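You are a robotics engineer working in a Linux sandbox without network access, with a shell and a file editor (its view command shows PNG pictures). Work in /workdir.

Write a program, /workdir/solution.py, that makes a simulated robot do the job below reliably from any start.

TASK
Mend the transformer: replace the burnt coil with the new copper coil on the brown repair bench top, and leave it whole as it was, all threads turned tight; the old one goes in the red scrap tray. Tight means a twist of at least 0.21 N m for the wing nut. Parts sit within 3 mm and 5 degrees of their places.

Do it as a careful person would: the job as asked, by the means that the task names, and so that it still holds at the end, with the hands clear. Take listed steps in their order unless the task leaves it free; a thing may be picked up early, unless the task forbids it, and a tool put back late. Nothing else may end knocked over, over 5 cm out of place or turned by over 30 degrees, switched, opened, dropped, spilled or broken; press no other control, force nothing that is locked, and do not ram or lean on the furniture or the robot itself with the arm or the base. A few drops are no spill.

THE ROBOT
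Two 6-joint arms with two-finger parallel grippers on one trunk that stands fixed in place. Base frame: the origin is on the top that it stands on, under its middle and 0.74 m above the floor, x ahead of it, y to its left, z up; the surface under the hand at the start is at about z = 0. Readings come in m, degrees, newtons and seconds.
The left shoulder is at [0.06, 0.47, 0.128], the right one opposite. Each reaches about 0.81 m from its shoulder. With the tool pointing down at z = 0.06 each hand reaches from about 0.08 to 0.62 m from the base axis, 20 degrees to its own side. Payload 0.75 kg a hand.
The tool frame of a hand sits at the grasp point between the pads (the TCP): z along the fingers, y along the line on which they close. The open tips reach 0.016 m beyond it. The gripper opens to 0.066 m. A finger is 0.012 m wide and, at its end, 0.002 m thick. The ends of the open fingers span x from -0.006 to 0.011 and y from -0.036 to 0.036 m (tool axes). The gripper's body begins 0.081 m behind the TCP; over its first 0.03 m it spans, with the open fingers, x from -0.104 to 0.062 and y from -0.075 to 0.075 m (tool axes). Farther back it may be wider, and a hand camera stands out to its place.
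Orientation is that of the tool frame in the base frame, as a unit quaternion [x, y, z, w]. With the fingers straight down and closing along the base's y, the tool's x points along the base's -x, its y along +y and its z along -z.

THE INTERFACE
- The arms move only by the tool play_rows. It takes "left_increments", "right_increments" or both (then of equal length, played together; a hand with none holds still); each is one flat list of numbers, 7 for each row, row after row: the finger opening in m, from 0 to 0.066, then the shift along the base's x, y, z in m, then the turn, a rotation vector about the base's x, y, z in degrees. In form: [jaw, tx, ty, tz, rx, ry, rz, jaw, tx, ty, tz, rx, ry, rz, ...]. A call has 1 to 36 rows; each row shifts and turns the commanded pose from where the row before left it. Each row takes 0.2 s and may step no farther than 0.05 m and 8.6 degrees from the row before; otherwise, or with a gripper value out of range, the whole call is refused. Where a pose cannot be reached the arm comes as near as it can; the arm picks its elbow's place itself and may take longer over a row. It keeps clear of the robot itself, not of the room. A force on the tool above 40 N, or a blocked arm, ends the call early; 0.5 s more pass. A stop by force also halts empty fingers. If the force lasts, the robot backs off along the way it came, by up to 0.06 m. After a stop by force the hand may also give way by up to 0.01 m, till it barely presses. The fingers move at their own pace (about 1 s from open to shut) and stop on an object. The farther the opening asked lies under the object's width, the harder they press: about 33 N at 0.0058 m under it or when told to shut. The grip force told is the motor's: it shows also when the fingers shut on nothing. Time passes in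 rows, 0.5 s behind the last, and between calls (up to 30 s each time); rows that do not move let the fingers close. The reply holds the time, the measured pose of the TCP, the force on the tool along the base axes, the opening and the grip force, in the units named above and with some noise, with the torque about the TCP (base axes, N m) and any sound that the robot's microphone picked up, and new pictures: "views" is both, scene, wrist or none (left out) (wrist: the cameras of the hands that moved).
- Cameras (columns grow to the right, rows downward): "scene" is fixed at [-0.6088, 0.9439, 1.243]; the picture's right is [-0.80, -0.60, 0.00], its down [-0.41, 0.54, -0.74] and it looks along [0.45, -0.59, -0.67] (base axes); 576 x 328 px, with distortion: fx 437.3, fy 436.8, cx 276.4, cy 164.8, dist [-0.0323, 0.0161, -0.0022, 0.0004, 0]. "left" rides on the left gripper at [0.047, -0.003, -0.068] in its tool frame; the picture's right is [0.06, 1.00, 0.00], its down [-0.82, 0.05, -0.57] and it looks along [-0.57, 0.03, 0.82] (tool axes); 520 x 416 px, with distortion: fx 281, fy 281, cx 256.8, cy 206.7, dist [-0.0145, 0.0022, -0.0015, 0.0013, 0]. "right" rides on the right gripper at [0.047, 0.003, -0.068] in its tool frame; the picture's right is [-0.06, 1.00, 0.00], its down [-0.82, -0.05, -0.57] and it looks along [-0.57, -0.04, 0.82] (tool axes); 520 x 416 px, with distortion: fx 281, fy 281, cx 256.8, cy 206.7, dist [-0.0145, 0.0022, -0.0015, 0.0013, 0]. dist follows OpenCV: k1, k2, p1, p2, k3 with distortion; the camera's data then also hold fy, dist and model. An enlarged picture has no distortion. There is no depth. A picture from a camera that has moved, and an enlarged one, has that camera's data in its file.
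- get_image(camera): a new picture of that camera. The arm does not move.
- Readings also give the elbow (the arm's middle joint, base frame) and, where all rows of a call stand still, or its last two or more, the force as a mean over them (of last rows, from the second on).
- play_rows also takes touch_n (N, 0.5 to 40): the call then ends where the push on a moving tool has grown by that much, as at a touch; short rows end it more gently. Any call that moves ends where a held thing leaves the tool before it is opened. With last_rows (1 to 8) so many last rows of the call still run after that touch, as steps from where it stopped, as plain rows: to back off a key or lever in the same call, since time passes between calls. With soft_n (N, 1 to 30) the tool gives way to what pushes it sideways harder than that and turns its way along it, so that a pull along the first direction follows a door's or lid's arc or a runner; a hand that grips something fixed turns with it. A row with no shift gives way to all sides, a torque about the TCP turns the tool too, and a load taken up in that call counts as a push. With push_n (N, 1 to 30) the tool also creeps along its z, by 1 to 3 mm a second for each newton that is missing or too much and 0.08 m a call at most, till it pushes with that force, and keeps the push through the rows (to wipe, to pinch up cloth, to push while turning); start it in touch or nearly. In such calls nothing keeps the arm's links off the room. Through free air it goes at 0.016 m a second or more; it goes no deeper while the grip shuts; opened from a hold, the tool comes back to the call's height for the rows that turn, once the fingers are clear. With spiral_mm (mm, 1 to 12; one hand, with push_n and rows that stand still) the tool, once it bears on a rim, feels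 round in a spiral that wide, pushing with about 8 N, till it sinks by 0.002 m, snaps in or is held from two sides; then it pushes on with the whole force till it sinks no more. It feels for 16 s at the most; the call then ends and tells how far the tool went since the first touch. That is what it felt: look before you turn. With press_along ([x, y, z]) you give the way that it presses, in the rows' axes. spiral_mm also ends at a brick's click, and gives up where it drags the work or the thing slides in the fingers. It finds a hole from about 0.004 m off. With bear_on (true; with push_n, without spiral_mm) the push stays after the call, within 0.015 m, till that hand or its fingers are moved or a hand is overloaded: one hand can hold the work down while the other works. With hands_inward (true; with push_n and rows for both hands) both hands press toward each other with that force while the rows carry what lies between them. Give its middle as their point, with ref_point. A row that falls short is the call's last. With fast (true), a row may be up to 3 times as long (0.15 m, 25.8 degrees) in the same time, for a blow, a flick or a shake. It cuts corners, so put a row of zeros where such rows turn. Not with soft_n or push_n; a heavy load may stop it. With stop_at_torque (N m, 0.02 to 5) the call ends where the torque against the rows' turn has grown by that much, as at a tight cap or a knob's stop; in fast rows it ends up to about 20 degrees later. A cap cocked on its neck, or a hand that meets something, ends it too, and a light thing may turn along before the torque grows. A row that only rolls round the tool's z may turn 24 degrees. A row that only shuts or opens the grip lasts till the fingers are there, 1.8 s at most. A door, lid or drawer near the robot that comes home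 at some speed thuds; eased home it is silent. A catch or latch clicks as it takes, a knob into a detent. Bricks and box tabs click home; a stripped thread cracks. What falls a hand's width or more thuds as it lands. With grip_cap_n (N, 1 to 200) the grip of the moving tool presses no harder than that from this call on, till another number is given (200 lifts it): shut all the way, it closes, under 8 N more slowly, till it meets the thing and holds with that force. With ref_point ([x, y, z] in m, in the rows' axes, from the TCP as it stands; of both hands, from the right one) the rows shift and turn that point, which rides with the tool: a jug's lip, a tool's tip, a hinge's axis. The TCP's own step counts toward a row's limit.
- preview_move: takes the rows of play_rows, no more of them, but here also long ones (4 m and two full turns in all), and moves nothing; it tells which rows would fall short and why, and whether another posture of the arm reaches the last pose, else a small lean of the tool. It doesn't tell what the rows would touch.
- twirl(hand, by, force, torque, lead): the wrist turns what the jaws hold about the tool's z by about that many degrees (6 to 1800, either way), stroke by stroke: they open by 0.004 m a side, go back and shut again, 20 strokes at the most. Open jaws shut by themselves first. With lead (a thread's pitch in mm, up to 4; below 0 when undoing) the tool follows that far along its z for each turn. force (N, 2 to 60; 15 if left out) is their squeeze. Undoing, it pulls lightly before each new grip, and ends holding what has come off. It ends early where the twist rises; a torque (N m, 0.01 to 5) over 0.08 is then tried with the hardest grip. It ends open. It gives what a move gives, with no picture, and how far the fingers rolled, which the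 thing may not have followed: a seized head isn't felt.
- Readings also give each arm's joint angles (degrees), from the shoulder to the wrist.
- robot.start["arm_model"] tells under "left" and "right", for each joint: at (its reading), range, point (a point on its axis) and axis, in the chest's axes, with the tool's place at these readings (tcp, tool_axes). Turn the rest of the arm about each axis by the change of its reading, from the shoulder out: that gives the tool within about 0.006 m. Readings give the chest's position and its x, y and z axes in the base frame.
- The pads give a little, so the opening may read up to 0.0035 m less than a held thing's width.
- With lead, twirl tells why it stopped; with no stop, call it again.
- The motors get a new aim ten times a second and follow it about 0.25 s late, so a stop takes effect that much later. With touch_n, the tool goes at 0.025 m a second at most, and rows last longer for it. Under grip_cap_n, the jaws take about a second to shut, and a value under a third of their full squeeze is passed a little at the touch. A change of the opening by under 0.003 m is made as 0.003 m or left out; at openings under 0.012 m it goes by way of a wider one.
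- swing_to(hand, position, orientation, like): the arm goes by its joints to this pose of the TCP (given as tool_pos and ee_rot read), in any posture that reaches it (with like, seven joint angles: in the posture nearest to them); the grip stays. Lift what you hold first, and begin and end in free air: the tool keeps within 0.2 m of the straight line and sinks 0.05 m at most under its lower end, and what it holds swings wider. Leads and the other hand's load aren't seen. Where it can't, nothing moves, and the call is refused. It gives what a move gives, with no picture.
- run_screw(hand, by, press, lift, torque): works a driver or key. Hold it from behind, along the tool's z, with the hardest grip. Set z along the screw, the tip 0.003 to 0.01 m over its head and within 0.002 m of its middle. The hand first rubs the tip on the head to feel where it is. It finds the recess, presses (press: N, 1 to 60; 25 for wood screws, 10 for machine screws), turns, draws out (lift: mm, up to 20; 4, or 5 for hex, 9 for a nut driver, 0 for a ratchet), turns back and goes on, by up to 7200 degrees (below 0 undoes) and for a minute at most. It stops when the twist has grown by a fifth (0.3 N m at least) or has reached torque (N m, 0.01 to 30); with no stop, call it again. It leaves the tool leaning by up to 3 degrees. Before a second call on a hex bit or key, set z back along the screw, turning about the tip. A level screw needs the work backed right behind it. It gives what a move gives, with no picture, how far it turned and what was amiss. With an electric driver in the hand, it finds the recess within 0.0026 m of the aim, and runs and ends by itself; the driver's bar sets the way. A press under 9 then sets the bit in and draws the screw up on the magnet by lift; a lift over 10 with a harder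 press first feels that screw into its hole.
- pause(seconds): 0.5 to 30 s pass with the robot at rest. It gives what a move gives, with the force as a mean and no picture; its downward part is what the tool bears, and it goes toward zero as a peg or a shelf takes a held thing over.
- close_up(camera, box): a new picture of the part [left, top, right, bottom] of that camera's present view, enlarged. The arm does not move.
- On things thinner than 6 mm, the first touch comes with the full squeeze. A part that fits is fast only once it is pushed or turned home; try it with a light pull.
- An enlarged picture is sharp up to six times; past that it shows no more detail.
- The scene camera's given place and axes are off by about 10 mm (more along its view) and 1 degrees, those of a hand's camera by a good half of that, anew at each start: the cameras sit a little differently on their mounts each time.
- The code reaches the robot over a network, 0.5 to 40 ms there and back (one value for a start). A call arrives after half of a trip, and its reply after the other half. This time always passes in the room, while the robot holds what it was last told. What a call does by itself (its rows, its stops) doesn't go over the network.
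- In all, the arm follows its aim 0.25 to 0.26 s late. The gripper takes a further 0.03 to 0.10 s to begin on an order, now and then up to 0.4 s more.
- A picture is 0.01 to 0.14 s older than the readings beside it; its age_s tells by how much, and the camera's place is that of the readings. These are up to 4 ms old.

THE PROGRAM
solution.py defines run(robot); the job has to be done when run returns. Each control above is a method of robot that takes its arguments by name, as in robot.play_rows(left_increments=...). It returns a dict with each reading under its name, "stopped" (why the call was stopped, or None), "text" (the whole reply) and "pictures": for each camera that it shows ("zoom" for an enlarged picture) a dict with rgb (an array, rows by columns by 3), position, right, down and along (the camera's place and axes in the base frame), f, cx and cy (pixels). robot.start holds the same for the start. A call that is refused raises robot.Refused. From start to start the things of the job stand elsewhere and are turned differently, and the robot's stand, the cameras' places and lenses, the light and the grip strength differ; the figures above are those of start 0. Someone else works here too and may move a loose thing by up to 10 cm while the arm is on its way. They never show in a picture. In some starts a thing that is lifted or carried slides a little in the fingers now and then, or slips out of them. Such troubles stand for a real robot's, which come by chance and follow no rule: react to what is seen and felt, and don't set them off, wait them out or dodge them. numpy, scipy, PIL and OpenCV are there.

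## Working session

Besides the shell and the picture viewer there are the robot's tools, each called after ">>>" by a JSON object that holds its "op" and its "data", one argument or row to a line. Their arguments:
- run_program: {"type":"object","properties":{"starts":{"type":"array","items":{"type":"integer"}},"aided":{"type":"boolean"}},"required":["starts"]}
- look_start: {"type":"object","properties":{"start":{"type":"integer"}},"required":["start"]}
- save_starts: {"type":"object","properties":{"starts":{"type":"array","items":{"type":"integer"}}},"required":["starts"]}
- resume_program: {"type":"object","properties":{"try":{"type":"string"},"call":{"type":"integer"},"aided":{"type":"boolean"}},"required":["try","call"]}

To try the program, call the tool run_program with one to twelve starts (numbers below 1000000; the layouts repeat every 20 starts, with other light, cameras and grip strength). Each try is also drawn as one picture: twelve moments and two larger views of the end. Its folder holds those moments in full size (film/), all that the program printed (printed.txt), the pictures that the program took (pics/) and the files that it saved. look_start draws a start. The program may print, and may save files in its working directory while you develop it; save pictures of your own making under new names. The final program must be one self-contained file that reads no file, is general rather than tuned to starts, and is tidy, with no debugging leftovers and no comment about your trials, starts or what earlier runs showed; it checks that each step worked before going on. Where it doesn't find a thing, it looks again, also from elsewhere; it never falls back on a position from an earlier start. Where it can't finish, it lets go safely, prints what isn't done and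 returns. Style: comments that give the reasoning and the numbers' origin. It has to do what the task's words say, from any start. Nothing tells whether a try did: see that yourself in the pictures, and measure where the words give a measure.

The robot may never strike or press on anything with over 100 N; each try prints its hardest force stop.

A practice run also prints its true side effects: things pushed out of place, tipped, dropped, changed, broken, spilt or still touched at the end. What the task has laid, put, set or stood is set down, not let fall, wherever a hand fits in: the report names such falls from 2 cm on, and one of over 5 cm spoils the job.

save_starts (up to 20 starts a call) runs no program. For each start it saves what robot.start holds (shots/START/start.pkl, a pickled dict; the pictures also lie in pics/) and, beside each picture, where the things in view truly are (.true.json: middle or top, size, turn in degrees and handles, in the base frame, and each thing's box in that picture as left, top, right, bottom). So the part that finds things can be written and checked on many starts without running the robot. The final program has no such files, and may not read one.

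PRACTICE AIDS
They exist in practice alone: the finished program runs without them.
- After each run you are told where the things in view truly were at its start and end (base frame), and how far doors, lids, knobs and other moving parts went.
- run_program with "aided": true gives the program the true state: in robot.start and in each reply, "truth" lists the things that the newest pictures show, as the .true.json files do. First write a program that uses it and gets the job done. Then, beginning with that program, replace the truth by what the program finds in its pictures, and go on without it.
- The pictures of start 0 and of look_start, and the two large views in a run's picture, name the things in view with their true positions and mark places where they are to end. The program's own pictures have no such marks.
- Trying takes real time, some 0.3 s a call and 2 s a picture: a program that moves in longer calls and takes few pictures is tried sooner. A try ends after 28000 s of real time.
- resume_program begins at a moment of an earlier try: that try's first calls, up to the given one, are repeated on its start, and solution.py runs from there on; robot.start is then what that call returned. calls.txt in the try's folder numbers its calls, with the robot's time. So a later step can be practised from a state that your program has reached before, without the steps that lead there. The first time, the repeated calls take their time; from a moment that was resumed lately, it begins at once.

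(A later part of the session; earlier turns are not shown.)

>>> {"op": "run_program", "data": {
  "starts": [3],
  "aided": true
}}

```text
start 3: the program ran to its end; ended at 3 s after 6 calls; force stops 0; side effects: none; picture: runs/003_start3/film.png
truly, at the start (base frame, m): copper coil middle [0.155, 0.015, 0.056], turned -90.0 degrees; copper coil middle [0.052, -0.159, 0.03], turned -130.0 degrees; copper coil middle [0.155, -0.095, 0.056], turned -90.0 degrees; laminated bar middle [0.155, -0.04, 0.088], turned -90.0 degrees; clamp channel middle [0.155, -0.04, 0.093], turned -90.0 degrees; wing nut middle [0.155, 0.046, 0.107], turned -90.0 degrees; wing nut middle [0.155, -0.126, 0.107], turned -90.0 degrees; burnt coil middle [0.155, -0.04, 0.056], turned -90.0 degrees; red scrap tray top [0.185, 0.235, 0.004], turned -90.0 degrees; leaflet middle [0.406, -0.135, 0.133], turned -106.0 degrees; red scrap tray middle [0.185, 0.235, 0.015], turned -90.0 degrees; transformer core middle [0.155, -0.04, 0.057], turned -90.0 degrees
truly, at the end (base frame, m): copper coil middle [0.155, 0.015, 0.056], turned -90.0 degrees; copper coil middle [0.052, -0.159, 0.03], turned -130.0 degrees; copper coil middle [0.155, -0.095, 0.056], turned -90.0 degrees; laminated bar middle [0.155, -0.04, 0.088], turned -90.0 degrees; clamp channel middle [0.155, -0.04, 0.093], turned -90.0 degrees; wing nut middle [0.155, 0.046, 0.107], turned -90.0 degrees; wing nut middle [0.155, -0.126, 0.107], turned -90.0 degrees; burnt coil middle [0.155, -0.04, 0.056], turned -90.0 degrees; red scrap tray top [0.185, 0.235, 0.004], turned -90.0 degrees; transformer core middle [0.155, -0.04, 0.057], turned -90.0 degrees; red scrap tray middle [0.185, 0.235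, 0.015], turned -90.0 degrees; leaflet middle [0.406, -0.135, 0.133], turned -106.0 degrees
 0.0, 65.5, 0.0, 102.6, 50.8]
left_elbow: [0.138, 0.3741, 0.4082]
right_tool_pos: [0.1195, -0.056, 0.191]
right_ee_rot: [-0.002, 1.0, -0.007, 0.002]
right_wrist_force: [-1.0, -10.3, -1.9]
right_torque: [-0.28, 0.03, 0.02]
right_grip_width: 0.0661
right_gripper_force: 0.0
right_joint angles: [81.9, 12.2, 0.0, 81.2, -0.2, 87.4, 81.8]
right_elbow: [0.077, -0.35, 0.4089]
right joints allow a turn about the tool's z of: [90.0, -250.0]
chest position: [-0.0, -0.0001, 0.128]
chest axes: [[1.0, 0.0, 0.0], [0.0, 1.0, 0.0], [0.0, 0.0, 1.0]]
[{'name': 'copper coil', 'centre': [0.155, 0.015, 0.056], 'size': [0.046, 0.052, 0.059], 'yaw': -90.0, 'tilt': 0, 'foot_top_z': [0.026, 0.085]}, {'name': 'copper coil', 'centre': [0.052, -0.159, 0.03], 'size': [0.046, 0.052, 0.059], 'yaw': -130.0, 'tilt': 0, 'foot_top_z': [0.0, 0.059]}, {'name': 'copper coil', 'centre': [0.155, -0.095, 0.056], 'size': [0.046, 0.052, 0.059], 'yaw': -90.0, 'tilt': 0, 'foot_top_z': [0.026, 0.085]}, {'name': 'laminated bar', 'centre': [0.155, -0.04, 0.088], 'size': [0.16, 0.028, 0.016], 'yaw': -90.0, 'tilt': 0, 'foot_top_z': [0.08, 0.096]}, {'name': 'clamp channel', 'centre': [0.155, -0.04, 0.093], 'size': [0.2, 0.035, 0.011], 'yaw': -90.0, 'tilt': 0, 'foot_top_z': [0.088, 0.099]}, {'name': 'wing nut', 'centre': [0.155, 0.046, 0.107], 'size': [0.033, 0.013, 0.017], 'yaw': -90.0, 'tilt': 0, 'foot_top_z': [0.099, 0.116]}, {'name': 'wing nut', 'centre': [0.155, -0.126, 0.107], 'size': [0.033, 0.013, 0.017], 'yaw': -90.0, 'tilt': 0, 'foot_top_z': [0.099, 0.116]}, {'name': 'burnt coil', 'centre': [0.155, -0.04, 0.056], 'size': [0.046, 0.052, 0.059], 'yaw': -90.0, 'tilt': 0, 'foot_top_z': [0.026, 0.085]}, {'name': 'red scrap tray',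 'top': [0.185, 0.235, 0.004], 'size': [0.14, 0.11], 'yaw': -90.0}, {'name': 'transformer core', 'centre': [0.155, -0.04, 0.057], 'size': [0.2, 0.084, 0.114], 'yaw': -90.0, 'tilt': 0, 'foot_top_z': [0.0, 0.114]}, {'name': 'red scrap tray', 'centre': [0.185, 0.235, 0.015], 'size': [0.15, 0.12, 0.03], 'yaw': -90.0, 'tilt': 0, 'foot_top_z': [0.0, 0.03]}, {'name': 'leaflet', 'centre': [0.406, -0.135, 0.133], 'size': [0.42, 0.193, 0.265], 'yaw': -106.0, 'tilt': 0, 'foot_top_z': [0.0, 0.265]}]
1.99 times; it has an f, cx and cy of its own
{'position': array([ 0.0722, -0.0521,  0.2599]), 'right': array([ 0.0555,  0.9984, -0.0134]), 'down': array([ 0.8154, -0.0376,  0.5776]), 'along': array([ 0.5763, -0.043 , -0.8162]), 'f': 559.0, 'cx': 254.1, 'cy': 313.8, 'age_s': 0.049} (417, 520, 3)
```

```bash
cd /workdir; ls -R runs/003_start3; head -c 3500 runs/003_start3/printed.txt; cat runs/003_start3/calls.txt
```

```text
runs/003_start3:
calls.txt
film
film.png
pics
printed.txt
solution.py

runs/003_start3/film:
00_0s.png
01_0s.png
02_0s.png
03_0s.png
04_0s.png
05_0s.png
06_3s.png
07_3s.png
08_3s.png
09_3s.png
10_3s.png
11_3s.png

runs/003_start3/pics:
000_left.json
000_left.png
000_right.json
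000_right.png
000_scene.json
000_scene.png
001_zoom.json
001_zoom.png
002_zoom.json
002_zoom.png
003_zoom.json
003_zoom.png
004_right.json
004_right.png
005_right.json
005_right.png
006_zoom.json
006_zoom.png
['Refused', 'start']
dict_keys(['stopped', 'text', 'clock', 'left_tool_pos', 'left_ee_rot', 'left_wrist_force', 'left_torque', 'left_grip_width', 'left_gripper_force', 'left_joint angles', 'left_elbow', 'right_tool_pos', 'right_ee_rot', 'right_wrist_force', 'right_torque', 'right_grip_width', 'right_gripper_force', 'right_joint angles', 'right_elbow', 'chest position', 'chest axes', 'truth', 'pictures', 'arm_model'])
[{'name': 'copper coil', 'centre': [0.155, 0.015, 0.056], 'size': [0.046, 0.052, 0.059], 'yaw': -90.0, 'tilt': 0, 'foot_top_z': [0.026, 0.085]}, {'name': 'copper coil', 'centre': [0.052, -0.159, 0.03], 'size': [0.046, 0.052, 0.059], 'yaw': -130.0, 'tilt': 0, 'foot_top_z': [0.0, 0.059]}, {'name': 'copper coil', 'centre': [0.155, -0.095, 0.056], 'size': [0.046, 0.052, 0.059], 'yaw': -90.0, 'tilt': 0, 'foot_top_z': [0.026, 0.085]}, {'name': 'laminated bar', 'centre': [0.155, -0.04, 0.088], 'size': [0.16, 0.028, 0.016], 'yaw': -90.0, 'tilt': 0, 'foot_top_z': [0.08, 0.096]}, {'name': 'clamp channel', 'centre': [0.155, -0.04, 0.093], 'size': [0.2, 0.035, 0.011], 'yaw': -90.0, 'tilt': 0, 'foot_top_z': [0.088, 0.099]}, {'name': 'wing nut', 'centre': [0.155, 0.046, 0.107], 'size': [0.033, 0.013, 0.017], 'yaw': -90.0, 'tilt': 0, 'foot_top_z': [0.099, 0.116]}, {'name': 'wing nut', 'centre': [0.155, -0.126, 0.107], 'size': [0.033, 0.013, 0.017], 'yaw': -90.0, 'tilt': 0, 'foot_top_z': [0.099, 0.116]}, {'name': 'burnt coil', 'centre': [0.155, -0.04, 0.056], 'size': [0.046, 0.052, 0.059], 'yaw': -90.0, 'tilt': 0, 'foot_top_z': [0.026, 0.085]}, {'name': 'red scrap tray',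 'top': [0.185, 0.235, 0.004], 'size': [0.14, 0.11], 'yaw': -90.0}, {'name': 'leaflet', 'centre': [0.406, -0.135, 0.133], 'size': [0.42, 0.193, 0.265], 'yaw': -106.0, 'tilt': 0, 'foot_top_z': [0.0, 0.265]}, {'name': 'red scrap tray', 'centre': [0.185, 0.235, 0.015], 'size': [0.15, 0.12, 0.03], 'yaw': -90.0, 'tilt': 0, 'foot_top_z': [0.0, 0.03]}, {'name': 'transformer core', 'centre': [0.155, -0.04, 0.057], 'size': [0.2, 0.084, 0.114], 'yaw': -90.0, 'tilt': 0, 'foot_top_z': [0.0, 0.114]}]
3.25 times; it has an f, cx and cy of its own
{'position': array([-0.3275, -0.3589,  0.7179]), 'right': array([ 0.6513, -0.7588,  0.    ]), 'down': array([-0.5234, -0.4493, -0.724 ]), 'along': array([ 0.5494,  0.4716, -0.6898]), 'f': 1398.6, 'cx': 178.4, 'cy': 15.3, 'age_s': 0.035} (326, 576, 3)
clock: 1.7
left_tool_pos: [0.3219, 0.1484, 0.2694]
left_ee_rot: [0.0, 1.0, 0.005, -0.004]
left_wrist_force: [-3.8, 6.1, -4.2]
left_torque: [-0.27, -0.16, -0.01]
left_grip_width: 0.0661
left_gripper_force: 0.0
left_joint angles: [50.8, 12.6, 0.0, 65.6, 0.0, 102.6, 50.8]
left_elbow: [0.138, 0.3741, 0.4082]
right_tool_pos: [0.1241, -0.1489, 0.2674]
right_ee_rot: [-0.001, 1.0, -0.016, -0.001]
right_wrist_force: [2.1, 10.6, 5.4]
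right_torque: [-0.26, 0.12, 0.02]
right_grip_width: 0.0661
right_gripper_force: 0.1
right_joint angles: [78.8, -4.5, 0.0, 87.7, -0.2, 98.6, 78.7]
right_elbow: [0.0671, -0.4351, 0.4319]
right joints allow a turn about the tool1 0.0 s close_up
2 0.1 s close_up
3 0.1 s close_up
4 1.7 s play_rows
5 3.1 s play_rows
6 3.2 s close_up
```

```bash
cd /workdir; cat > mont.py <<'EOF'
import sys,cv2,numpy as np
def mont(files,out,cols=2,scale=1.0):
    ims=[cv2.imread(f) if isinstance(f,str) else f for f in files]
    if scale!=1: ims=[cv2.resize(i,None,fx=scale,fy=scale,interpolation=cv2.INTER_AREA if scale<1 else cv2.INTER_CUBIC) for i in ims]
    h=max(i.shape[0] for i in ims); w=max(i.shape[1] for i in ims)
    rows=(len(ims)+cols-1)//cols
    M=np.zeros((rows*h,cols*w,3),np.uint8)
    for k,i in enumerate(ims):
        M[k//cols*h:k//cols*h+i.shape[0],k%cols*w:k%cols*w+i.shape[1]]=i
        if isinstance(files[k],str):
            cv2.putText(M,files[k].split('/')[-1][:-4],(k%cols*w+3,k//cols*h+12),0,0.4,(0,255,255),1)
    cv2.imwrite(out,M)
if __name__=='__main__':
    mont(sys.argv[4:],sys.argv[1],int(sys.argv[2]),float(sys.argv[3]))
EOF
python3 mont.py pics/a.png 3 1 runs/003_start3/pics/00{1,2,3}_zoom.png runs/003_start3/pics/00{4,5}_right.png runs/003_start3/pics/006_zoom.png
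```

```text
(no output)
```

View /workdir/pics/a.png

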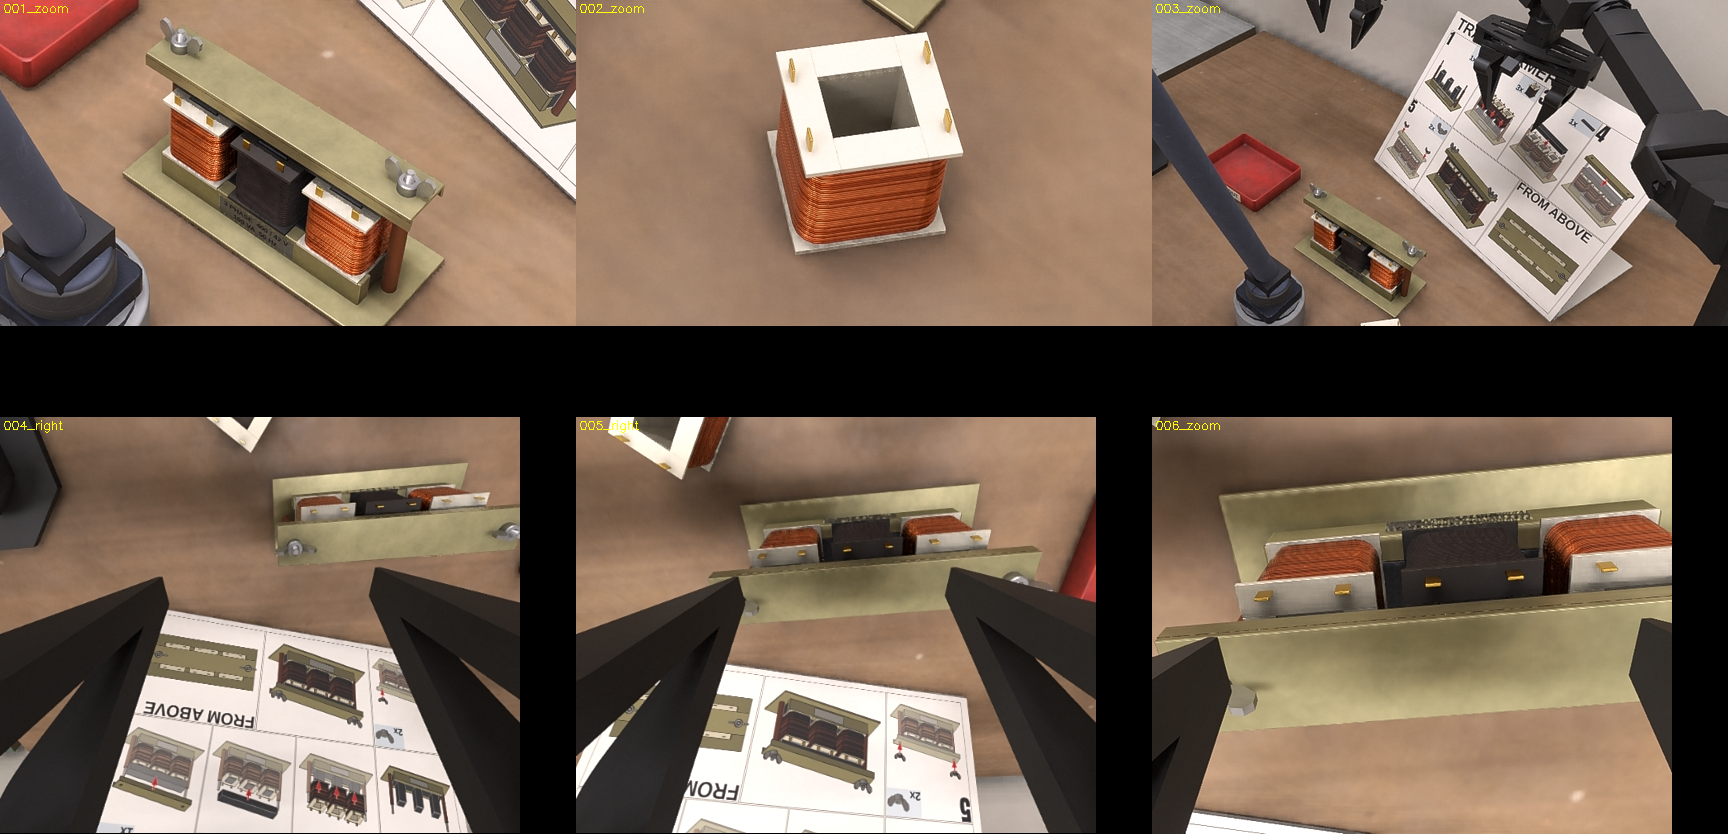

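```bash
cd /workdir; cat > solution.py <<'EOF'
import numpy as np, os, sys, pickle
from scipy.spatial.transform import Rotation as Rot
np.set_printoptions(precision=4,suppress=True,linewidth=200)
def run(robot):
    s = robot.start
    cmd={h:np.array(s[h+'_tool_pos']) for h in ('left','right')}
    R0=Rot.from_quat([0,1,0,0])
    def rows(hand, d, rv=(0,0,0), jaw=0.066, views='none', extra=0, **kw):
        d=np.array(d,float); rv=np.array(rv,float)
        n=int(max(1,np.ceil(np.linalg.norm(d)/0.04),np.ceil(np.linalg.norm(rv)/8)))
        row=[jaw,*(d/n),*(rv/n)]
        r=robot.play_rows(**{hand+'_increments':[float(x) for x in row]*n+[jaw,0,0,0,0,0,0]*extra}, views=views, **kw)
        cmd[hand]+=d
        p=np.array(r[hand+'_tool_pos'])
        print(r['clock'],'d',d*1000,'pos',p*1000,'err',(p-cmd[hand])*1000,'rot',(Rot.from_quat(r[hand+'_ee_rot'])*R0.inv()).as_rotvec(degrees=True).round(2),'F',r[hand+'_wrist_force'],r[hand+'_joint angles'],r['stopped'])
        return r
    r=robot.close_up(camera='right', box=[0,0,260,208])
    r=robot.close_up(camera='right', box=[260,0,520,208])
    rows('right',[-0.1,0.0,0.0],views='wrist')
    rows('right',[-0.06,0.05,-0.08])
    for i in range(3): rows('right',[0,0,0])
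    for ax in range(3):
        for sg in (1,-1):
            for i in range(8):
                d=np.zeros(3); d[ax]=sg*0.0015
                rows('right',d)
    print(r['text'])
    print(robot.preview_move(right_increments=[0.066,0,0.2,0,0,0,0]))
    print(robot.pause(seconds=1)['text'])
EOF
```

```text
(no output)
```

>>> {"op": "run_program", "data": {
  "starts": [3],
  "aided": true
}}

```text
start 3: the program ran to its end; ended at 42 s after 57 calls; force stops 0; side effects: none; picture: runs/004_start3/film.png
truly, at the start (base frame, m): copper coil middle [0.155, 0.015, 0.056], turned -90.0 degrees; copper coil middle [0.052, -0.159, 0.03], turned -130.0 degrees; copper coil middle [0.155, -0.095, 0.056], turned -90.0 degrees; laminated bar middle [0.155, -0.04, 0.088], turned -90.0 degrees; clamp channel middle [0.155, -0.04, 0.093], turned -90.0 degrees; wing nut middle [0.155, 0.046, 0.107], turned -90.0 degrees; wing nut middle [0.155, -0.126, 0.107], turned -90.0 degrees; burnt coil middle [0.155, -0.04, 0.056], turned -90.0 degrees; red scrap tray top [0.185, 0.235, 0.004], turned -90.0 degrees; leaflet middle [0.406, -0.135, 0.133], turned -106.0 degrees; red scrap tray middle [0.185, 0.235, 0.015], turned -90.0 degrees; transformer core middle [0.155, -0.04, 0.057], turned -90.0 degrees
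truly, at the end (base frame, m): copper coil middle [0.155, 0.015, 0.056], turned -90.0 degrees; copper coil middle [0.052, -0.159, 0.03], turned -130.0 degrees; copper coil middle [0.155, -0.095, 0.056], turned -90.0 degrees; laminated bar middle [0.155, -0.04, 0.088], turned -90.0 degrees; clamp channel middle [0.155, -0.04, 0.093], turned -90.0 degrees; wing nut middle [0.155, 0.046, 0.107], turned -90.0 degrees; wing nut middle [0.155, -0.126, 0.107], turned -90.0 degrees; burnt coil middle [0.155, -0.04, 0.056], turned -90.0 degrees; red scrap tray top [0.185, 0.235, 0.004], turned -90.0 degrees; transformer core middle [0.155, -0.04, 0.057], turned -90.0 degrees; leaflet middle [0.406, -0.135, 0.133], turned -106.0 degrees; red scrap tray middle [0.185, 0.235, 0.015], turned -90.0 degrees
bout the base axes)', 'truth': [{'name': 'copper coil', 'centre': [0.155, 0.015, 0.056], 'size': [0.046, 0.052, 0.059], 'yaw': -90.0, 'tilt': 0, 'foot_top_z': [0.026, 0.085]}, {'name': 'copper coil', 'centre': [0.052, -0.159, 0.03], 'size': [0.046, 0.052, 0.059], 'yaw': -130.0, 'tilt': 0, 'foot_top_z': [0.0, 0.059]}, {'name': 'copper coil', 'centre': [0.155, -0.095, 0.056], 'size': [0.046, 0.052, 0.059], 'yaw': -90.0, 'tilt': 0, 'foot_top_z': [0.026, 0.085]}, {'name': 'laminated bar', 'centre': [0.155, -0.04, 0.088], 'size': [0.16, 0.028, 0.016], 'yaw': -90.0, 'tilt': 0, 'foot_top_z': [0.08, 0.096]}, {'name': 'clamp channel', 'centre': [0.155, -0.04, 0.093], 'size': [0.2, 0.035, 0.011], 'yaw': -90.0, 'tilt': 0, 'foot_top_z': [0.088, 0.099]}, {'name': 'wing nut', 'centre': [0.155, 0.046, 0.107], 'size': [0.033, 0.013, 0.017], 'yaw': -90.0, 'tilt': 0, 'foot_top_z': [0.099, 0.116]}, {'name': 'wing nut', 'centre': [0.155, -0.126, 0.107], 'size': [0.033, 0.013, 0.017], 'yaw': -90.0,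 'tilt': 0, 'foot_top_z': [0.099, 0.116]}, {'name': 'burnt coil', 'centre': [0.155, -0.04, 0.056], 'size': [0.046, 0.052, 0.059], 'yaw': -90.0, 'tilt': 0, 'foot_top_z': [0.026, 0.085]}, {'name': 'red scrap tray', 'top': [0.185, 0.235, 0.004], 'size': [0.14, 0.11], 'yaw': -90.0}, {'name': 'transformer core', 'centre': [0.155, -0.04, 0.057], 'size': [0.2, 0.084, 0.114], 'yaw': -90.0, 'tilt': 0, 'foot_top_z': [0.0, 0.114]}, {'name': 'leaflet', 'centre': [0.406, -0.135, 0.133], 'size': [0.42, 0.193, 0.265], 'yaw': -106.0, 'tilt': 0, 'foot_top_z': [0.0, 0.265]}, {'name': 'red scrap tray', 'centre': [0.185, 0.235, 0.015], 'size': [0.15, 0.12, 0.03], 'yaw': -90.0, 'tilt': 0, 'foot_top_z': [0.0, 0.03]}], 'pictures': {}}
clock: 41.9
left_tool_pos: [0.3221, 0.1483, 0.2699]
left_ee_rot: [0.0, 1.0, 0.006, -0.004]
left_wrist_force: [-0.2, 0.5, -1.0]
left_mean force: [-0.48, 0.72, -0.35]
left_torque: [-0.02, 0.03, -0.02]
left_grip_width: 0.0661
left_gripper_force: 0.1
left_joint angles: [50.8, 12.8, 0.0, 65.3, 0.0, 102.8, 50.8]
left_elbow: [0.138, 0.374, 0.4071]
right_tool_pos: [0.1595, -0.1016, 0.1855]
right_ee_rot: [-0.001, 1.0, -0.013, -0.003]
right_wrist_force: [2.5, 10.0, 3.1]
right_mean force: [2.93, 9.6, 3.0]
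right_torque: [-0.25, 0.09, 0.02]
right_grip_width: 0.0661
right_gripper_force: 0.1
right_joint angles: [74.9, 5.7, 0.0, 91.1, -0.1, 84.8, 74.8]
right_elbow: [0.083, -0.3839, 0.4209]
chest position: [-0.0, -0.0001, 0.128]
chest axes: [[1.0, 0.0, 0.0], [0.0, 1.0, 0.0], [0.0, 0.0, 1.0]]
```

```bash
cd /workdir; cat runs/004_start3/printed.txt | cut -c1-260 | head -60
```

```text
1.4 d [-100.    0.    0.] pos [ 221.5 -149.1  264.8] err [ 1.   2.2 -4.6] rot [-1.72  0.69  0.11] F [5.8, 10.7, 5.6] [63.4, 1.7, 0.0, 81.0, -0.1, 99.2, 63.2] None
2.5 d [-60.  50. -80.] pos [ 157.9 -103.4  195.8] err [-2.6 -2.1  6.4] rot [ 0.11 -0.23  0.11] F [0.3, 0.3, 4.7] [75.1, 4.0, 0.0, 91.3, -0.1, 84.6, 75.0] None
3.2 d [0. 0. 0.] pos [ 157.  -102.8  194.5] err [-3.5 -1.5  5.1] rot [ 0.   -0.23  0.23] F [0.8, -0.8, 3.4] [75.3, 4.1, 0.0, 91.4, -0.1, 84.5, 75.1] None
4.0 d [0. 0. 0.] pos [ 157.  -102.8  194.3] err [-3.5 -1.5  4.9] rot [ 0.   -0.23  0.23] F [0.5, -1.2, 1.9] [75.3, 4.1, 0.0, 91.4, -0.1, 84.5, 75.1] None
4.7 d [0. 0. 0.] pos [ 156.9 -102.8  194.1] err [-3.6 -1.5  4.7] rot [ 0.   -0.23  0.23] F [0.8, -0.5, 3.3] [75.3, 4.1, 0.0, 91.4, -0.1, 84.5, 75.1] None
5.5 d [1.5 0.  0. ] pos [ 157.3 -103.1  193.6] err [-4.7 -1.8  4.2] rot [-0.11 -0.11  0.11] F [-1.2, -4.7, -0.6] [75.2, 4.2, 0.0, 91.4, -0.1, 84.5, 75.1] None
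6.2 d [1.5 0.  0. ] pos [ 159.  -103.4  193.2] err [-4.5 -2.1  3.8] rot [-0.23 -0.11  0.  ] F [-1.9, -4.0, 0.6] [75.0, 4.3, 0.0, 91.4, -0.1, 84.5, 74.9] None
6.9 d [1.5 0.  0. ] pos [ 160.9 -103.7  193.3] err [-4.1 -2.4  3.9] rot [-0.23 -0.11  0.  ] F [-2.3, -6.9, -1.6] [74.6, 4.3, 0.0, 91.4, -0.1, 84.5, 74.6] None
7.7 d [1.5 0.  0. ] pos [ 162.9 -103.9  192.6] err [-3.6 -2.6  3.2] rot [-0.34 -0.11  0.  ] F [-2.1, -7.5, -0.7] [74.4, 4.4, 0.0, 91.4, -0.1, 84.5, 74.3] None
8.4 d [1.5 0.  0. ] pos [ 164.7 -104.5  192.5] err [-3.3 -3.2  3.1] rot [-0.34 -0.11  0.  ] F [-2.2, -6.1, -3.1] [74.1, 4.5, 0.0, 91.3, -0.1, 84.5, 74.1] None
9.1 d [1.5 0.  0. ] pos [ 167.3 -104.8  192.1] err [-2.2 -3.5  2.7] rot [-0.34 -0.11  0.  ] F [-3.3, -9.7, -4.9] [73.7, 4.5, 0.0, 91.3, -0.1, 84.5, 73.7] None
9.9 d [1.5 0.  0. ] pos [ 169.1 -104.5  192.1] err [-1.9 -3.2  2.7] rot [-0.34 -0.11  0.  ] F [-2.9, -8.6, -4.0] [73.5, 4.7, 0.0, 91.1, -0.1, 84.5, 73.4] None
10.6 d [1.5 0.  0. ] pos [ 170.2 -104.   192.7] err [-2.3 -2.7  3.3] rot [-0.23 -0.11  0.  ] F [-2.8, -8.3, -3.6] [73.3, 4.8, 0.0, 90.9, -0.1, 84.5, 73.2] None
11.5 d [-1.5  0.   0. ] pos [ 170.2 -104.   193.2] err [-0.8 -2.7  3.8] rot [-0.23 -0.11  0.  ] F [-2.9, -8.7, -3.5] [73.3, 4.8, 0.0, 90.8, -0.1, 84.6, 73.2] None
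12.2 d [-1.5  0.   0. ] pos [ 170.2 -103.9  193.2] err [ 0.7 -2.6  3.8] rot [-0.23 -0.11  0.  ] F [-1.3, -8.1, -2.9] [73.3, 4.8, 0.0, 90.8, -0.1, 84.6, 73.2] None
12.9 d [-1.5  0.   0. ] pos [ 168.1 -103.3  193.1] err [ 0.1 -2.   3.7] rot [-0.23 -0.11  0.11] F [-1.3, -4.7, -2.0] [73.6, 4.8, 0.0, 90.8, -0.1, 84.7, 73.4] None
13.7 d [-1.5  0.   0. ] pos [ 166.8 -103.1  193.1] err [ 0.3 -1.8  3.7] rot [-0.34 -0.11  0.11] F [-2.0, -8.8, -3.0] [73.8, 4.8, 0.0, 90.7, -0.1, 84.7, 73.7] None
14.4 d [-1.5  0.   0. ] pos [ 165.6 -102.7  193.3] err [ 0.6 -1.4  3.9] rot [-0.34 -0.11  0.11] F [1.0, 1.3, 0.3] [74.0, 4.8, 0.0, 90.7, -0.1, 84.7, 73.9] None
15.2 d [-1.5  0.   0. ] pos [ 163.8 -102.1  193.2] err [ 0.3 -0.8  3.8] rot [-0.34 -0.11  0.11] F [0.3, -1.2, 0.4] [74.3, 4.8, 0.0, 90.7, -0.1, 84.7, 74.2] None
15.9 d [-1.5  0.   0. ] pos [ 162.4 -101.8  192.9] err [ 0.4 -0.5  3.5] rot [-0.34 -0.11  0.11] F [1.2, 0.5, 1.8] [74.5, 4.8, 0.0, 90.8, -0.1, 84.7, 74.4] None
16.6 d [-1.5  0.   0. ] pos [ 160.9 -101.6  192.6] err [ 0.4 -0.3  3.2] rot [-0.34 -0.11  0.23] F [0.8, 3.7, 4.0] [74.8, 4.8, 0.0, 90.8, -0.1, 84.7, 74.6] None
17.4 d [0.  1.5 0. ] pos [ 160.8 -101.6  192.5] err [ 0.3 -1.8  3.1] rot [-0.34  0.    0.23] F [0.5, -1.8, 0.1] [74.8, 4.8, 0.0, 90.8, -0.1, 84.7, 74.6] None
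18.1 d [0.  1.5 0. ] pos [ 160.6 -101.5  192.5] err [ 0.1 -3.2  3.1] rot [-0.34  0.    0.23] F [-1.3, -7.0, -2.9] [74.8, 4.8, 0.0, 90.8, -0.1, 84.7, 74.7] None
18.8 d [0.  1.5 0. ] pos [160.3 -99.6 193.2] err [-0.2 -2.8  3.8] rot [-0.23 -0.11  0.23] F [-2.0, -9.7, -3.6] [74.9, 5.1, 0.0, 90.4, -0.1, 84.7, 74.7] None
19.6 d [0.  1.5 0. ] pos [159.9 -98.7 192.6] err [-0.6 -3.4  3.2] rot [-0.34 -0.11  0.23] F [-2.7, -9.9, -3.8] [75.0, 5.2, 0.0, 90.3, -0.1, 84.7, 74.8] None
20.3 d [0.  1.5 0. ] pos [159.9 -97.  193. ] err [-0.6 -3.2  3.6] rot [-0.23 -0.11  0.23] F [-0.7, -9.8, -4.7] [75.1, 5.5, 0.0, 89.9, -0.1, 84.8, 74.9] None
21.1 d [0.  1.5 0. ] pos [158.6 -95.8 192.8] err [-1.9 -3.5  3.4] rot [-0.23 -0.11  0.23] F [-2.8, -9.9, -4.3] [75.3, 5.7, 0.0, 89.7, -0.1, 84.8, 75.1] None
21.8 d [0.  1.5 0. ] pos [158.8 -94.4 192.4] err [-1.7 -3.6  3. ] rot [-0.34 -0.11  0.23] F [-3.5, -10.1, -4.4] [75.3, 6.0, 0.0, 89.3, -0.1, 84.9, 75.1] None
22.5 d [0.  1.5 0. ] pos [159.2 -92.5 192.8] err [-1.3 -3.2  3.4] rot [-0.23 -0.11  0.23] F [-2.5, -9.5, -3.8] [75.4, 6.3, 0.0, 88.9, -0.1, 85.0, 75.2] None
23.3 d [ 0.  -1.5  0. ] pos [159.2 -92.4 192.8] err [-1.3 -1.6  3.4] rot [-0.23 -0.11  0.23] F [-1.0, -5.4, -1.3] [75.4, 6.3, 0.0, 88.9, -0.1, 85.0, 75.2] None
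24.0 d [ 0.  -1.5  0. ] pos [159.3 -92.5 192.8] err [-1.2 -0.2  3.4] rot [-0.23 -0.11  0.11] F [0.5, 2.8, 3.3] [75.3, 6.3, 0.0, 88.9, -0.1, 85.0, 75.2] None
24.8 d [ 0.  -1.5  0. ] pos [159.1 -93.4 191.9] err [-1.4  0.4  2.5] rot [-0.46  0.    0.11] F [1.0, 5.2, 2.2] [75.3, 6.3, 0.0, 89.1, -0.1, 85.0, 75.2] None
25.5 d [ 0.  -1.5  0. ] pos [159.1 -95.  189.8] err [-1.4  0.3  0.4] rot [-0.8   0.11  0.11] F [1.6, 7.8, 2.3] [75.3, 6.3, 0.0, 89.5, -0.1, 85.0, 75.2] None
26.2 d [ 0.  -1.5  0. ] pos [159.1 -96.3 188.2] err [-1.4  0.5 -1.2] rot [-1.15  0.11  0.  ] F [1.3, 8.2, 2.7] [75.2, 6.3, 0.0, 89.8, -0.1, 85.0, 75.2] None
27.0 d [ 0.  -1.5  0. ] pos [159.  -98.  185.8] err [-1.5  0.3 -3.6] rot [-1.38  0.23  0.  ] F [2.5, 8.1, 3.5] [75.2, 6.3, 0.0, 90.2, -0.1, 84.9, 75.1] None
27.7 d [ 0.  -1.5  0. ] pos [159.  -99.  184.5] err [-1.5  0.8 -4.9] rot [-1.72  0.34  0.  ] F [3.5, 10.7, 2.3] [75.1, 6.3, 0.0, 90.6, -0.1, 84.9, 75.1] None
28.4 d [ 0.  -1.5  0. ] pos [ 159.1 -100.2  182.7] err [-1.4  1.1 -6.7] rot [-1.83  0.23  0.  ] F [2.4, 13.0, 2.8] [75.1, 6.2, 0.0, 90.9, -0.1, 84.7, 75.0] None
29.2 d [0.  0.  1.5] pos [ 159.2 -100.3  182.7] err [-1.3  1.  -8.2] rot [-1.83  0.23  0.  ] F [1.8, 7.4, -1.1] [75.1, 6.2, 0.0, 90.9, -0.1, 84.7, 75.0] None
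29.9 d [0.  0.  1.5] pos [ 159.2 -100.3  182.9] err [-1.3  1.  -9.5] rot [-1.83  0.23  0.  ] F [0.3, 5.1, -3.1] [75.0, 6.2, 0.0, 90.9, -0.1, 84.7, 75.0] None
30.7 d [0.  0.  1.5] pos [ 159.1 -101.3  183.6] err [ -1.4  -0.  -10.3] rot [-2.06  0.34  0.  ] F [0.2, 3.4, -5.7] [75.0, 6.2, 0.0, 90.8, -0.1, 85.1, 75.0] None
31.4 d [0.  0.  1.5] pos [ 159.6 -101.6  185.2] err [ -0.9  -0.3 -10.2] rot [-2.06  0.34  0.  ] F [-1.2, 1.1, -5.3] [74.9, 6.1, 0.0, 90.7, -0.1, 85.3, 74.9] None
32.1 d [0.  0.  1.5] pos [ 160.  -101.7  185.9] err [ -0.5  -0.4 -11. ] rot [-2.06  0.46  0.  ] F [1.1, 1.1, -5.7] [74.9, 6.1, 0.0, 90.5, -0.1, 85.5, 74.8] None
32.9 d [0.  0.  1.5] pos [ 160.  -102.7  187.9] err [ -0.5  -1.4 -10.5] rot [-2.18  0.46  0.  ] F [0.4, 1.6, -6.4] [74.9, 5.9, 0.0, 90.4, -0.1, 85.9, 74.8] None
33.6 d [0.  0.  1.5] pos [ 160.2 -102.2  190.1] err [-0.3 -0.9 -9.8] rot [-2.06  0.46  0.  ] F [-0.8, 1.7, -6.8] [74.8, 5.9, 0.0, 89.9, -0.1, 86.2, 74.8] None
34.4 d [0.  0.  1.5] pos [ 160.1 -101.9  191.3] err [ -0.4  -0.6 -10.1] rot [-1.95  0.34  0.  ] F [1.1, 0.7, -6.2] [74.8, 5.9, 0.0, 89.7, -0.1, 86.5, 74.8] None
35.1 d [ 0.   0.  -1.5] pos [ 160.3 -101.6  192.7] err [-0.2 -0.3 -7.2] rot [-1.95  0.34  0.  ] F [1.5, 3.3, -2.7] [74.9, 5.9, 0.0, 89.5, -0.1, 86.6, 74.8] None
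35.9 d [ 0.   0.  -1.5] pos [ 160.3 -101.2  192.8] err [-0.2  0.1 -5.6] rot [-1.83  0.34  0.  ] F [1.6, 7.3, 1.0] [74.9, 5.9, 0.0, 89.5, -0.1, 86.5, 74.8] None
36.6 d [ 0.   0.  -1.5] pos [ 159.8 -100.5  192.9] err [-0.7  0.8 -4. ] rot [-1.6   0.34  0.11] F [3.2, 10.5, 3.7] [74.9, 5.8, 0.0, 89.5, -0.1, 86.3, 74.8] None
37.3 d [ 0.   0.  -1.5] pos [ 159.7 -101.1  191.3] err [-0.8  0.2 -4.1] rot [-1.72  0.34  0.11] F [2.6, 11.2, 3.5] [74.9, 5.8, 0.0, 89.8, -0.1, 86.1, 74.8] None
38.1 d [ 0.   0.  -1.5] pos [ 159.8 -101.7  189.1] err [-0.7 -0.4 -4.8] rot [-1.83  0.34  0.11] F [2.9, 11.4, 3.3] [74.9, 5.8, 0.0, 90.2, -0.1, 85.8, 74.8] None
38.8 d [ 0.   0.  -1.5] pos [ 159.7 -101.   188. ] err [-0.8  0.3 -4.4] rot [-1.6   0.34  0.11] F [3.3, 10.4, 2.5] [74.9, 5.8, 0.0, 90.5, -0.1, 85.4, 74.8] None
39.5 d [ 0.   0.  -1.5] pos [ 159.8 -101.4  187.1] err [-0.7 -0.1 -3.8] rot [-1.6   0.34  0.11] F [3.3, 10.3, 2.9] [74.9, 5.8, 0.0, 90.7, -0.1, 85.2, 74.8] None
40.3 d [ 0.   0.  -1.5] pos [ 159.6 -101.4  185.6] err [-0.9 -0.1 -3.8] rot [-1.49  0.34  0.11] F [3.5, 9.6, 2.9] [74.9, 5.7, 0.0, 91.0, -0.1, 84.8, 74.8] None
1.98 times; it has an f, cx and cy of its own
{'stopped': None, 'text': 'right hand would fall short: row 1 (row 1: the arm is stretched; short by 0.032 m and 0.0 degrees; no clear posture reaches the last pose from here; it does with the tool turned by [30.0, 0.0, 0.0] degrees about the base axes)', 'rig
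clock: 41.9
left_tool_pos: [0.3221, 0.1483, 0.2699]
left_ee_rot: [0.0, 1.0, 0.006, -0.004]
left_wrist_force: [-0.2, 0.5, -1.0]
left_mean force: [-0.48, 0.72, -0.35]
```

```bash
cd /workdir; mkdir -p dev; cat > dev/logwrap.py <<'EOF'
import pickle, numpy as np
class Logged:
    """dev only: keeps every call and reply"""
    def __init__(s, robot):
        s._r=robot; s.start=robot.start; s.Refused=robot.Refused; s.log=[('start',{},s._strip(robot.start))]
    def _strip(s,r):
        r=dict(r); r['pictures']={c:{k:v for k,v in p.items() if k!='rgb'} for c,p in r.get('pictures',{}).items()}
        return r
    def __getattr__(s,name):
        f=getattr(s._r,name)
        def call(**kw):
            r=f(**kw); s.log.append((name,kw,s._strip(r))); return r
        return call
    def save(s):
        pickle.dump(s.log,open('log.pkl','wb'))
EOF
cat > solution.py <<'EOF'
import numpy as np, os, sys, pickle
sys.path.insert(0,'/workdir/dev')
from logwrap import Logged
from scipy.spatial.transform import Rotation as Rot
np.set_printoptions(precision=4,suppress=True,linewidth=200)
def run(robot):
    robot=Logged(robot)
    s = robot.start
    cmd={h:[np.array(s[h+'_tool_pos']),Rot.from_quat(s[h+'_ee_rot'])] for h in ('left','right')}
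    R0=Rot.from_quat([0,1,0,0])
    def go(hand, p, R, jaw=0.066, views='none', extra=0, **kw):
        d=np.array(p,float)-cmd[hand][0]; rv=(R*cmd[hand][1].inv()).as_rotvec(degrees=True)
        n=int(max(1,np.ceil(np.linalg.norm(d)/0.03),np.ceil(np.linalg.norm(rv)/8)))
        row=[jaw,*(d/n),*(rv/n)]
        r=robot.play_rows(**{hand+'_increments':[float(x) for x in row]*n+[jaw,0,0,0,0,0,0]*extra}, views=views, **kw)
        cmd[hand]=[np.array(p,float),R]
        if r['stopped']: print(r['stopped'])
        return r
    rng=np.random.default_rng(0)
    Z=lambda a:Rot.from_euler('z',a,degrees=True)
    try:
        for hand,sg in (('right',-1),('left',1)):
            c=np.array([0.16,-0.04+sg*0.086,0.19])
            go(hand,c+[0.05,0,0.07],R0)
            for k in range(8):
                p=c+rng.uniform(-1,1,3)*[0.04,0.06,0.03]; R=Rot.from_rotvec(rng.normal(size=3)*[5,5,20],degrees=True)*R0
                go(hand,p,R)
                for j in range(12):
                    p=p+rng.normal(size=3)*0.004; R=Rot.from_rotvec(rng.normal(size=3)*1,degrees=True)*R
                    go(hand,p,R,extra=j%2)
            go(hand,[0.2,sg*0.3,0.28],R0)
    finally:
        robot.save()
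EOF
```

```text
(no output)
```

>>> {"op": "run_program", "data": {
  "starts": [3,13]
}}

```text
start 3: the program ran to its end; ended at 190 s after 212 calls; force stops 0; side effects: none; picture: runs/005_start3/film.png
truly, at the start (base frame, m): copper coil middle [0.155, 0.015, 0.056], turned -90.0 degrees; copper coil middle [0.052, -0.159, 0.03], turned -130.0 degrees; copper coil middle [0.155, -0.095, 0.056], turned -90.0 degrees; laminated bar middle [0.155, -0.04, 0.088], turned -90.0 degrees; clamp channel middle [0.155, -0.04, 0.093], turned -90.0 degrees; wing nut middle [0.155, 0.046, 0.107], turned -90.0 degrees; wing nut middle [0.155, -0.126, 0.107], turned -90.0 degrees; burnt coil middle [0.155, -0.04, 0.056], turned -90.0 degrees; red scrap tray top [0.185, 0.235, 0.004], turned -90.0 degrees; leaflet middle [0.406, -0.135, 0.133], turned -106.0 degrees; red scrap tray middle [0.185, 0.235, 0.015], turned -90.0 degrees; transformer core middle [0.155, -0.04, 0.057], turned -90.0 degrees
truly, at the end (base frame, m): copper coil middle [0.155, 0.015, 0.056], turned -90.0 degrees; copper coil middle [0.052, -0.159, 0.03], turned -130.0 degrees; copper coil middle [0.155, -0.095, 0.056], turned -90.0 degrees; laminated bar middle [0.155, -0.04, 0.088], turned -90.0 degrees; clamp channel middle [0.155, -0.04, 0.093], turned -90.0 degrees; wing nut middle [0.155, 0.046, 0.107], turned -90.0 degrees; wing nut middle [0.155, -0.126, 0.107], turned -90.0 degrees; burnt coil middle [0.155, -0.04, 0.056], turned -90.0 degrees; red scrap tray top [0.185, 0.235, 0.004], turned -90.0 degrees; red scrap tray middle [0.185, 0.235, 0.015], turned -90.0 degrees; leaflet middle [0.406, -0.135, 0.133], turned -106.0 degrees; transformer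 core middle [0.155, -0.04, 0.057], turned -90.0 degrees

start 13: the program ran to its end; ended at 188 s after 212 calls; force stops 0; side effects: none; picture: runs/005_start13/film.png
truly, at the start (base frame, m): copper coil middle [0.155, 0.015, 0.056], turned -90.0 degrees; copper coil middle [0.08, -0.201, 0.03], turned -7.0 degrees; copper coil middle [0.155, -0.095, 0.056], turned -90.0 degrees; clamp channel middle [0.155, -0.04, 0.093], turned -90.0 degrees; wing nut middle [0.155, 0.046, 0.107], turned -90.0 degrees; wing nut middle [0.155, -0.126, 0.107], turned -90.0 degrees; burnt coil middle [0.155, -0.04, 0.056], turned -90.0 degrees; red scrap tray top [0.185, 0.235, 0.004], turned -90.0 degrees; leaflet middle [0.398, -0.097, 0.133], turned -96.0 degrees; transformer core middle [0.155, -0.04, 0.057], turned -90.0 degrees; red scrap tray middle [0.185, 0.235, 0.015], turned -90.0 degrees
truly, at the end (base frame, m): copper coil middle [0.155, 0.015, 0.056], turned -90.0 degrees; copper coil middle [0.08, -0.201, 0.03], turned -7.0 degrees; copper coil middle [0.155, -0.095, 0.056], turned -90.0 degrees; clamp channel middle [0.155, -0.04, 0.093], turned -90.0 degrees; wing nut middle [0.155, 0.046, 0.107], turned -90.0 degrees; wing nut middle [0.155, -0.126, 0.107], turned -90.0 degrees; burnt coil middle [0.155, -0.04, 0.056], turned -90.0 degrees; red scrap tray top [0.185, 0.235, 0.004], turned -90.0 degrees; red scrap tray middle [0.185, 0.235, 0.015], turned -90.0 degrees; leaflet middle [0.398, -0.097, 0.133], turned -96.0 degrees; transformer core middle [0.155, -0.04, 0.057], turned -90.0 degrees; yellow wound tooth middle [-0.115, -0.3, 0.034], turned -84.0 degrees
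```

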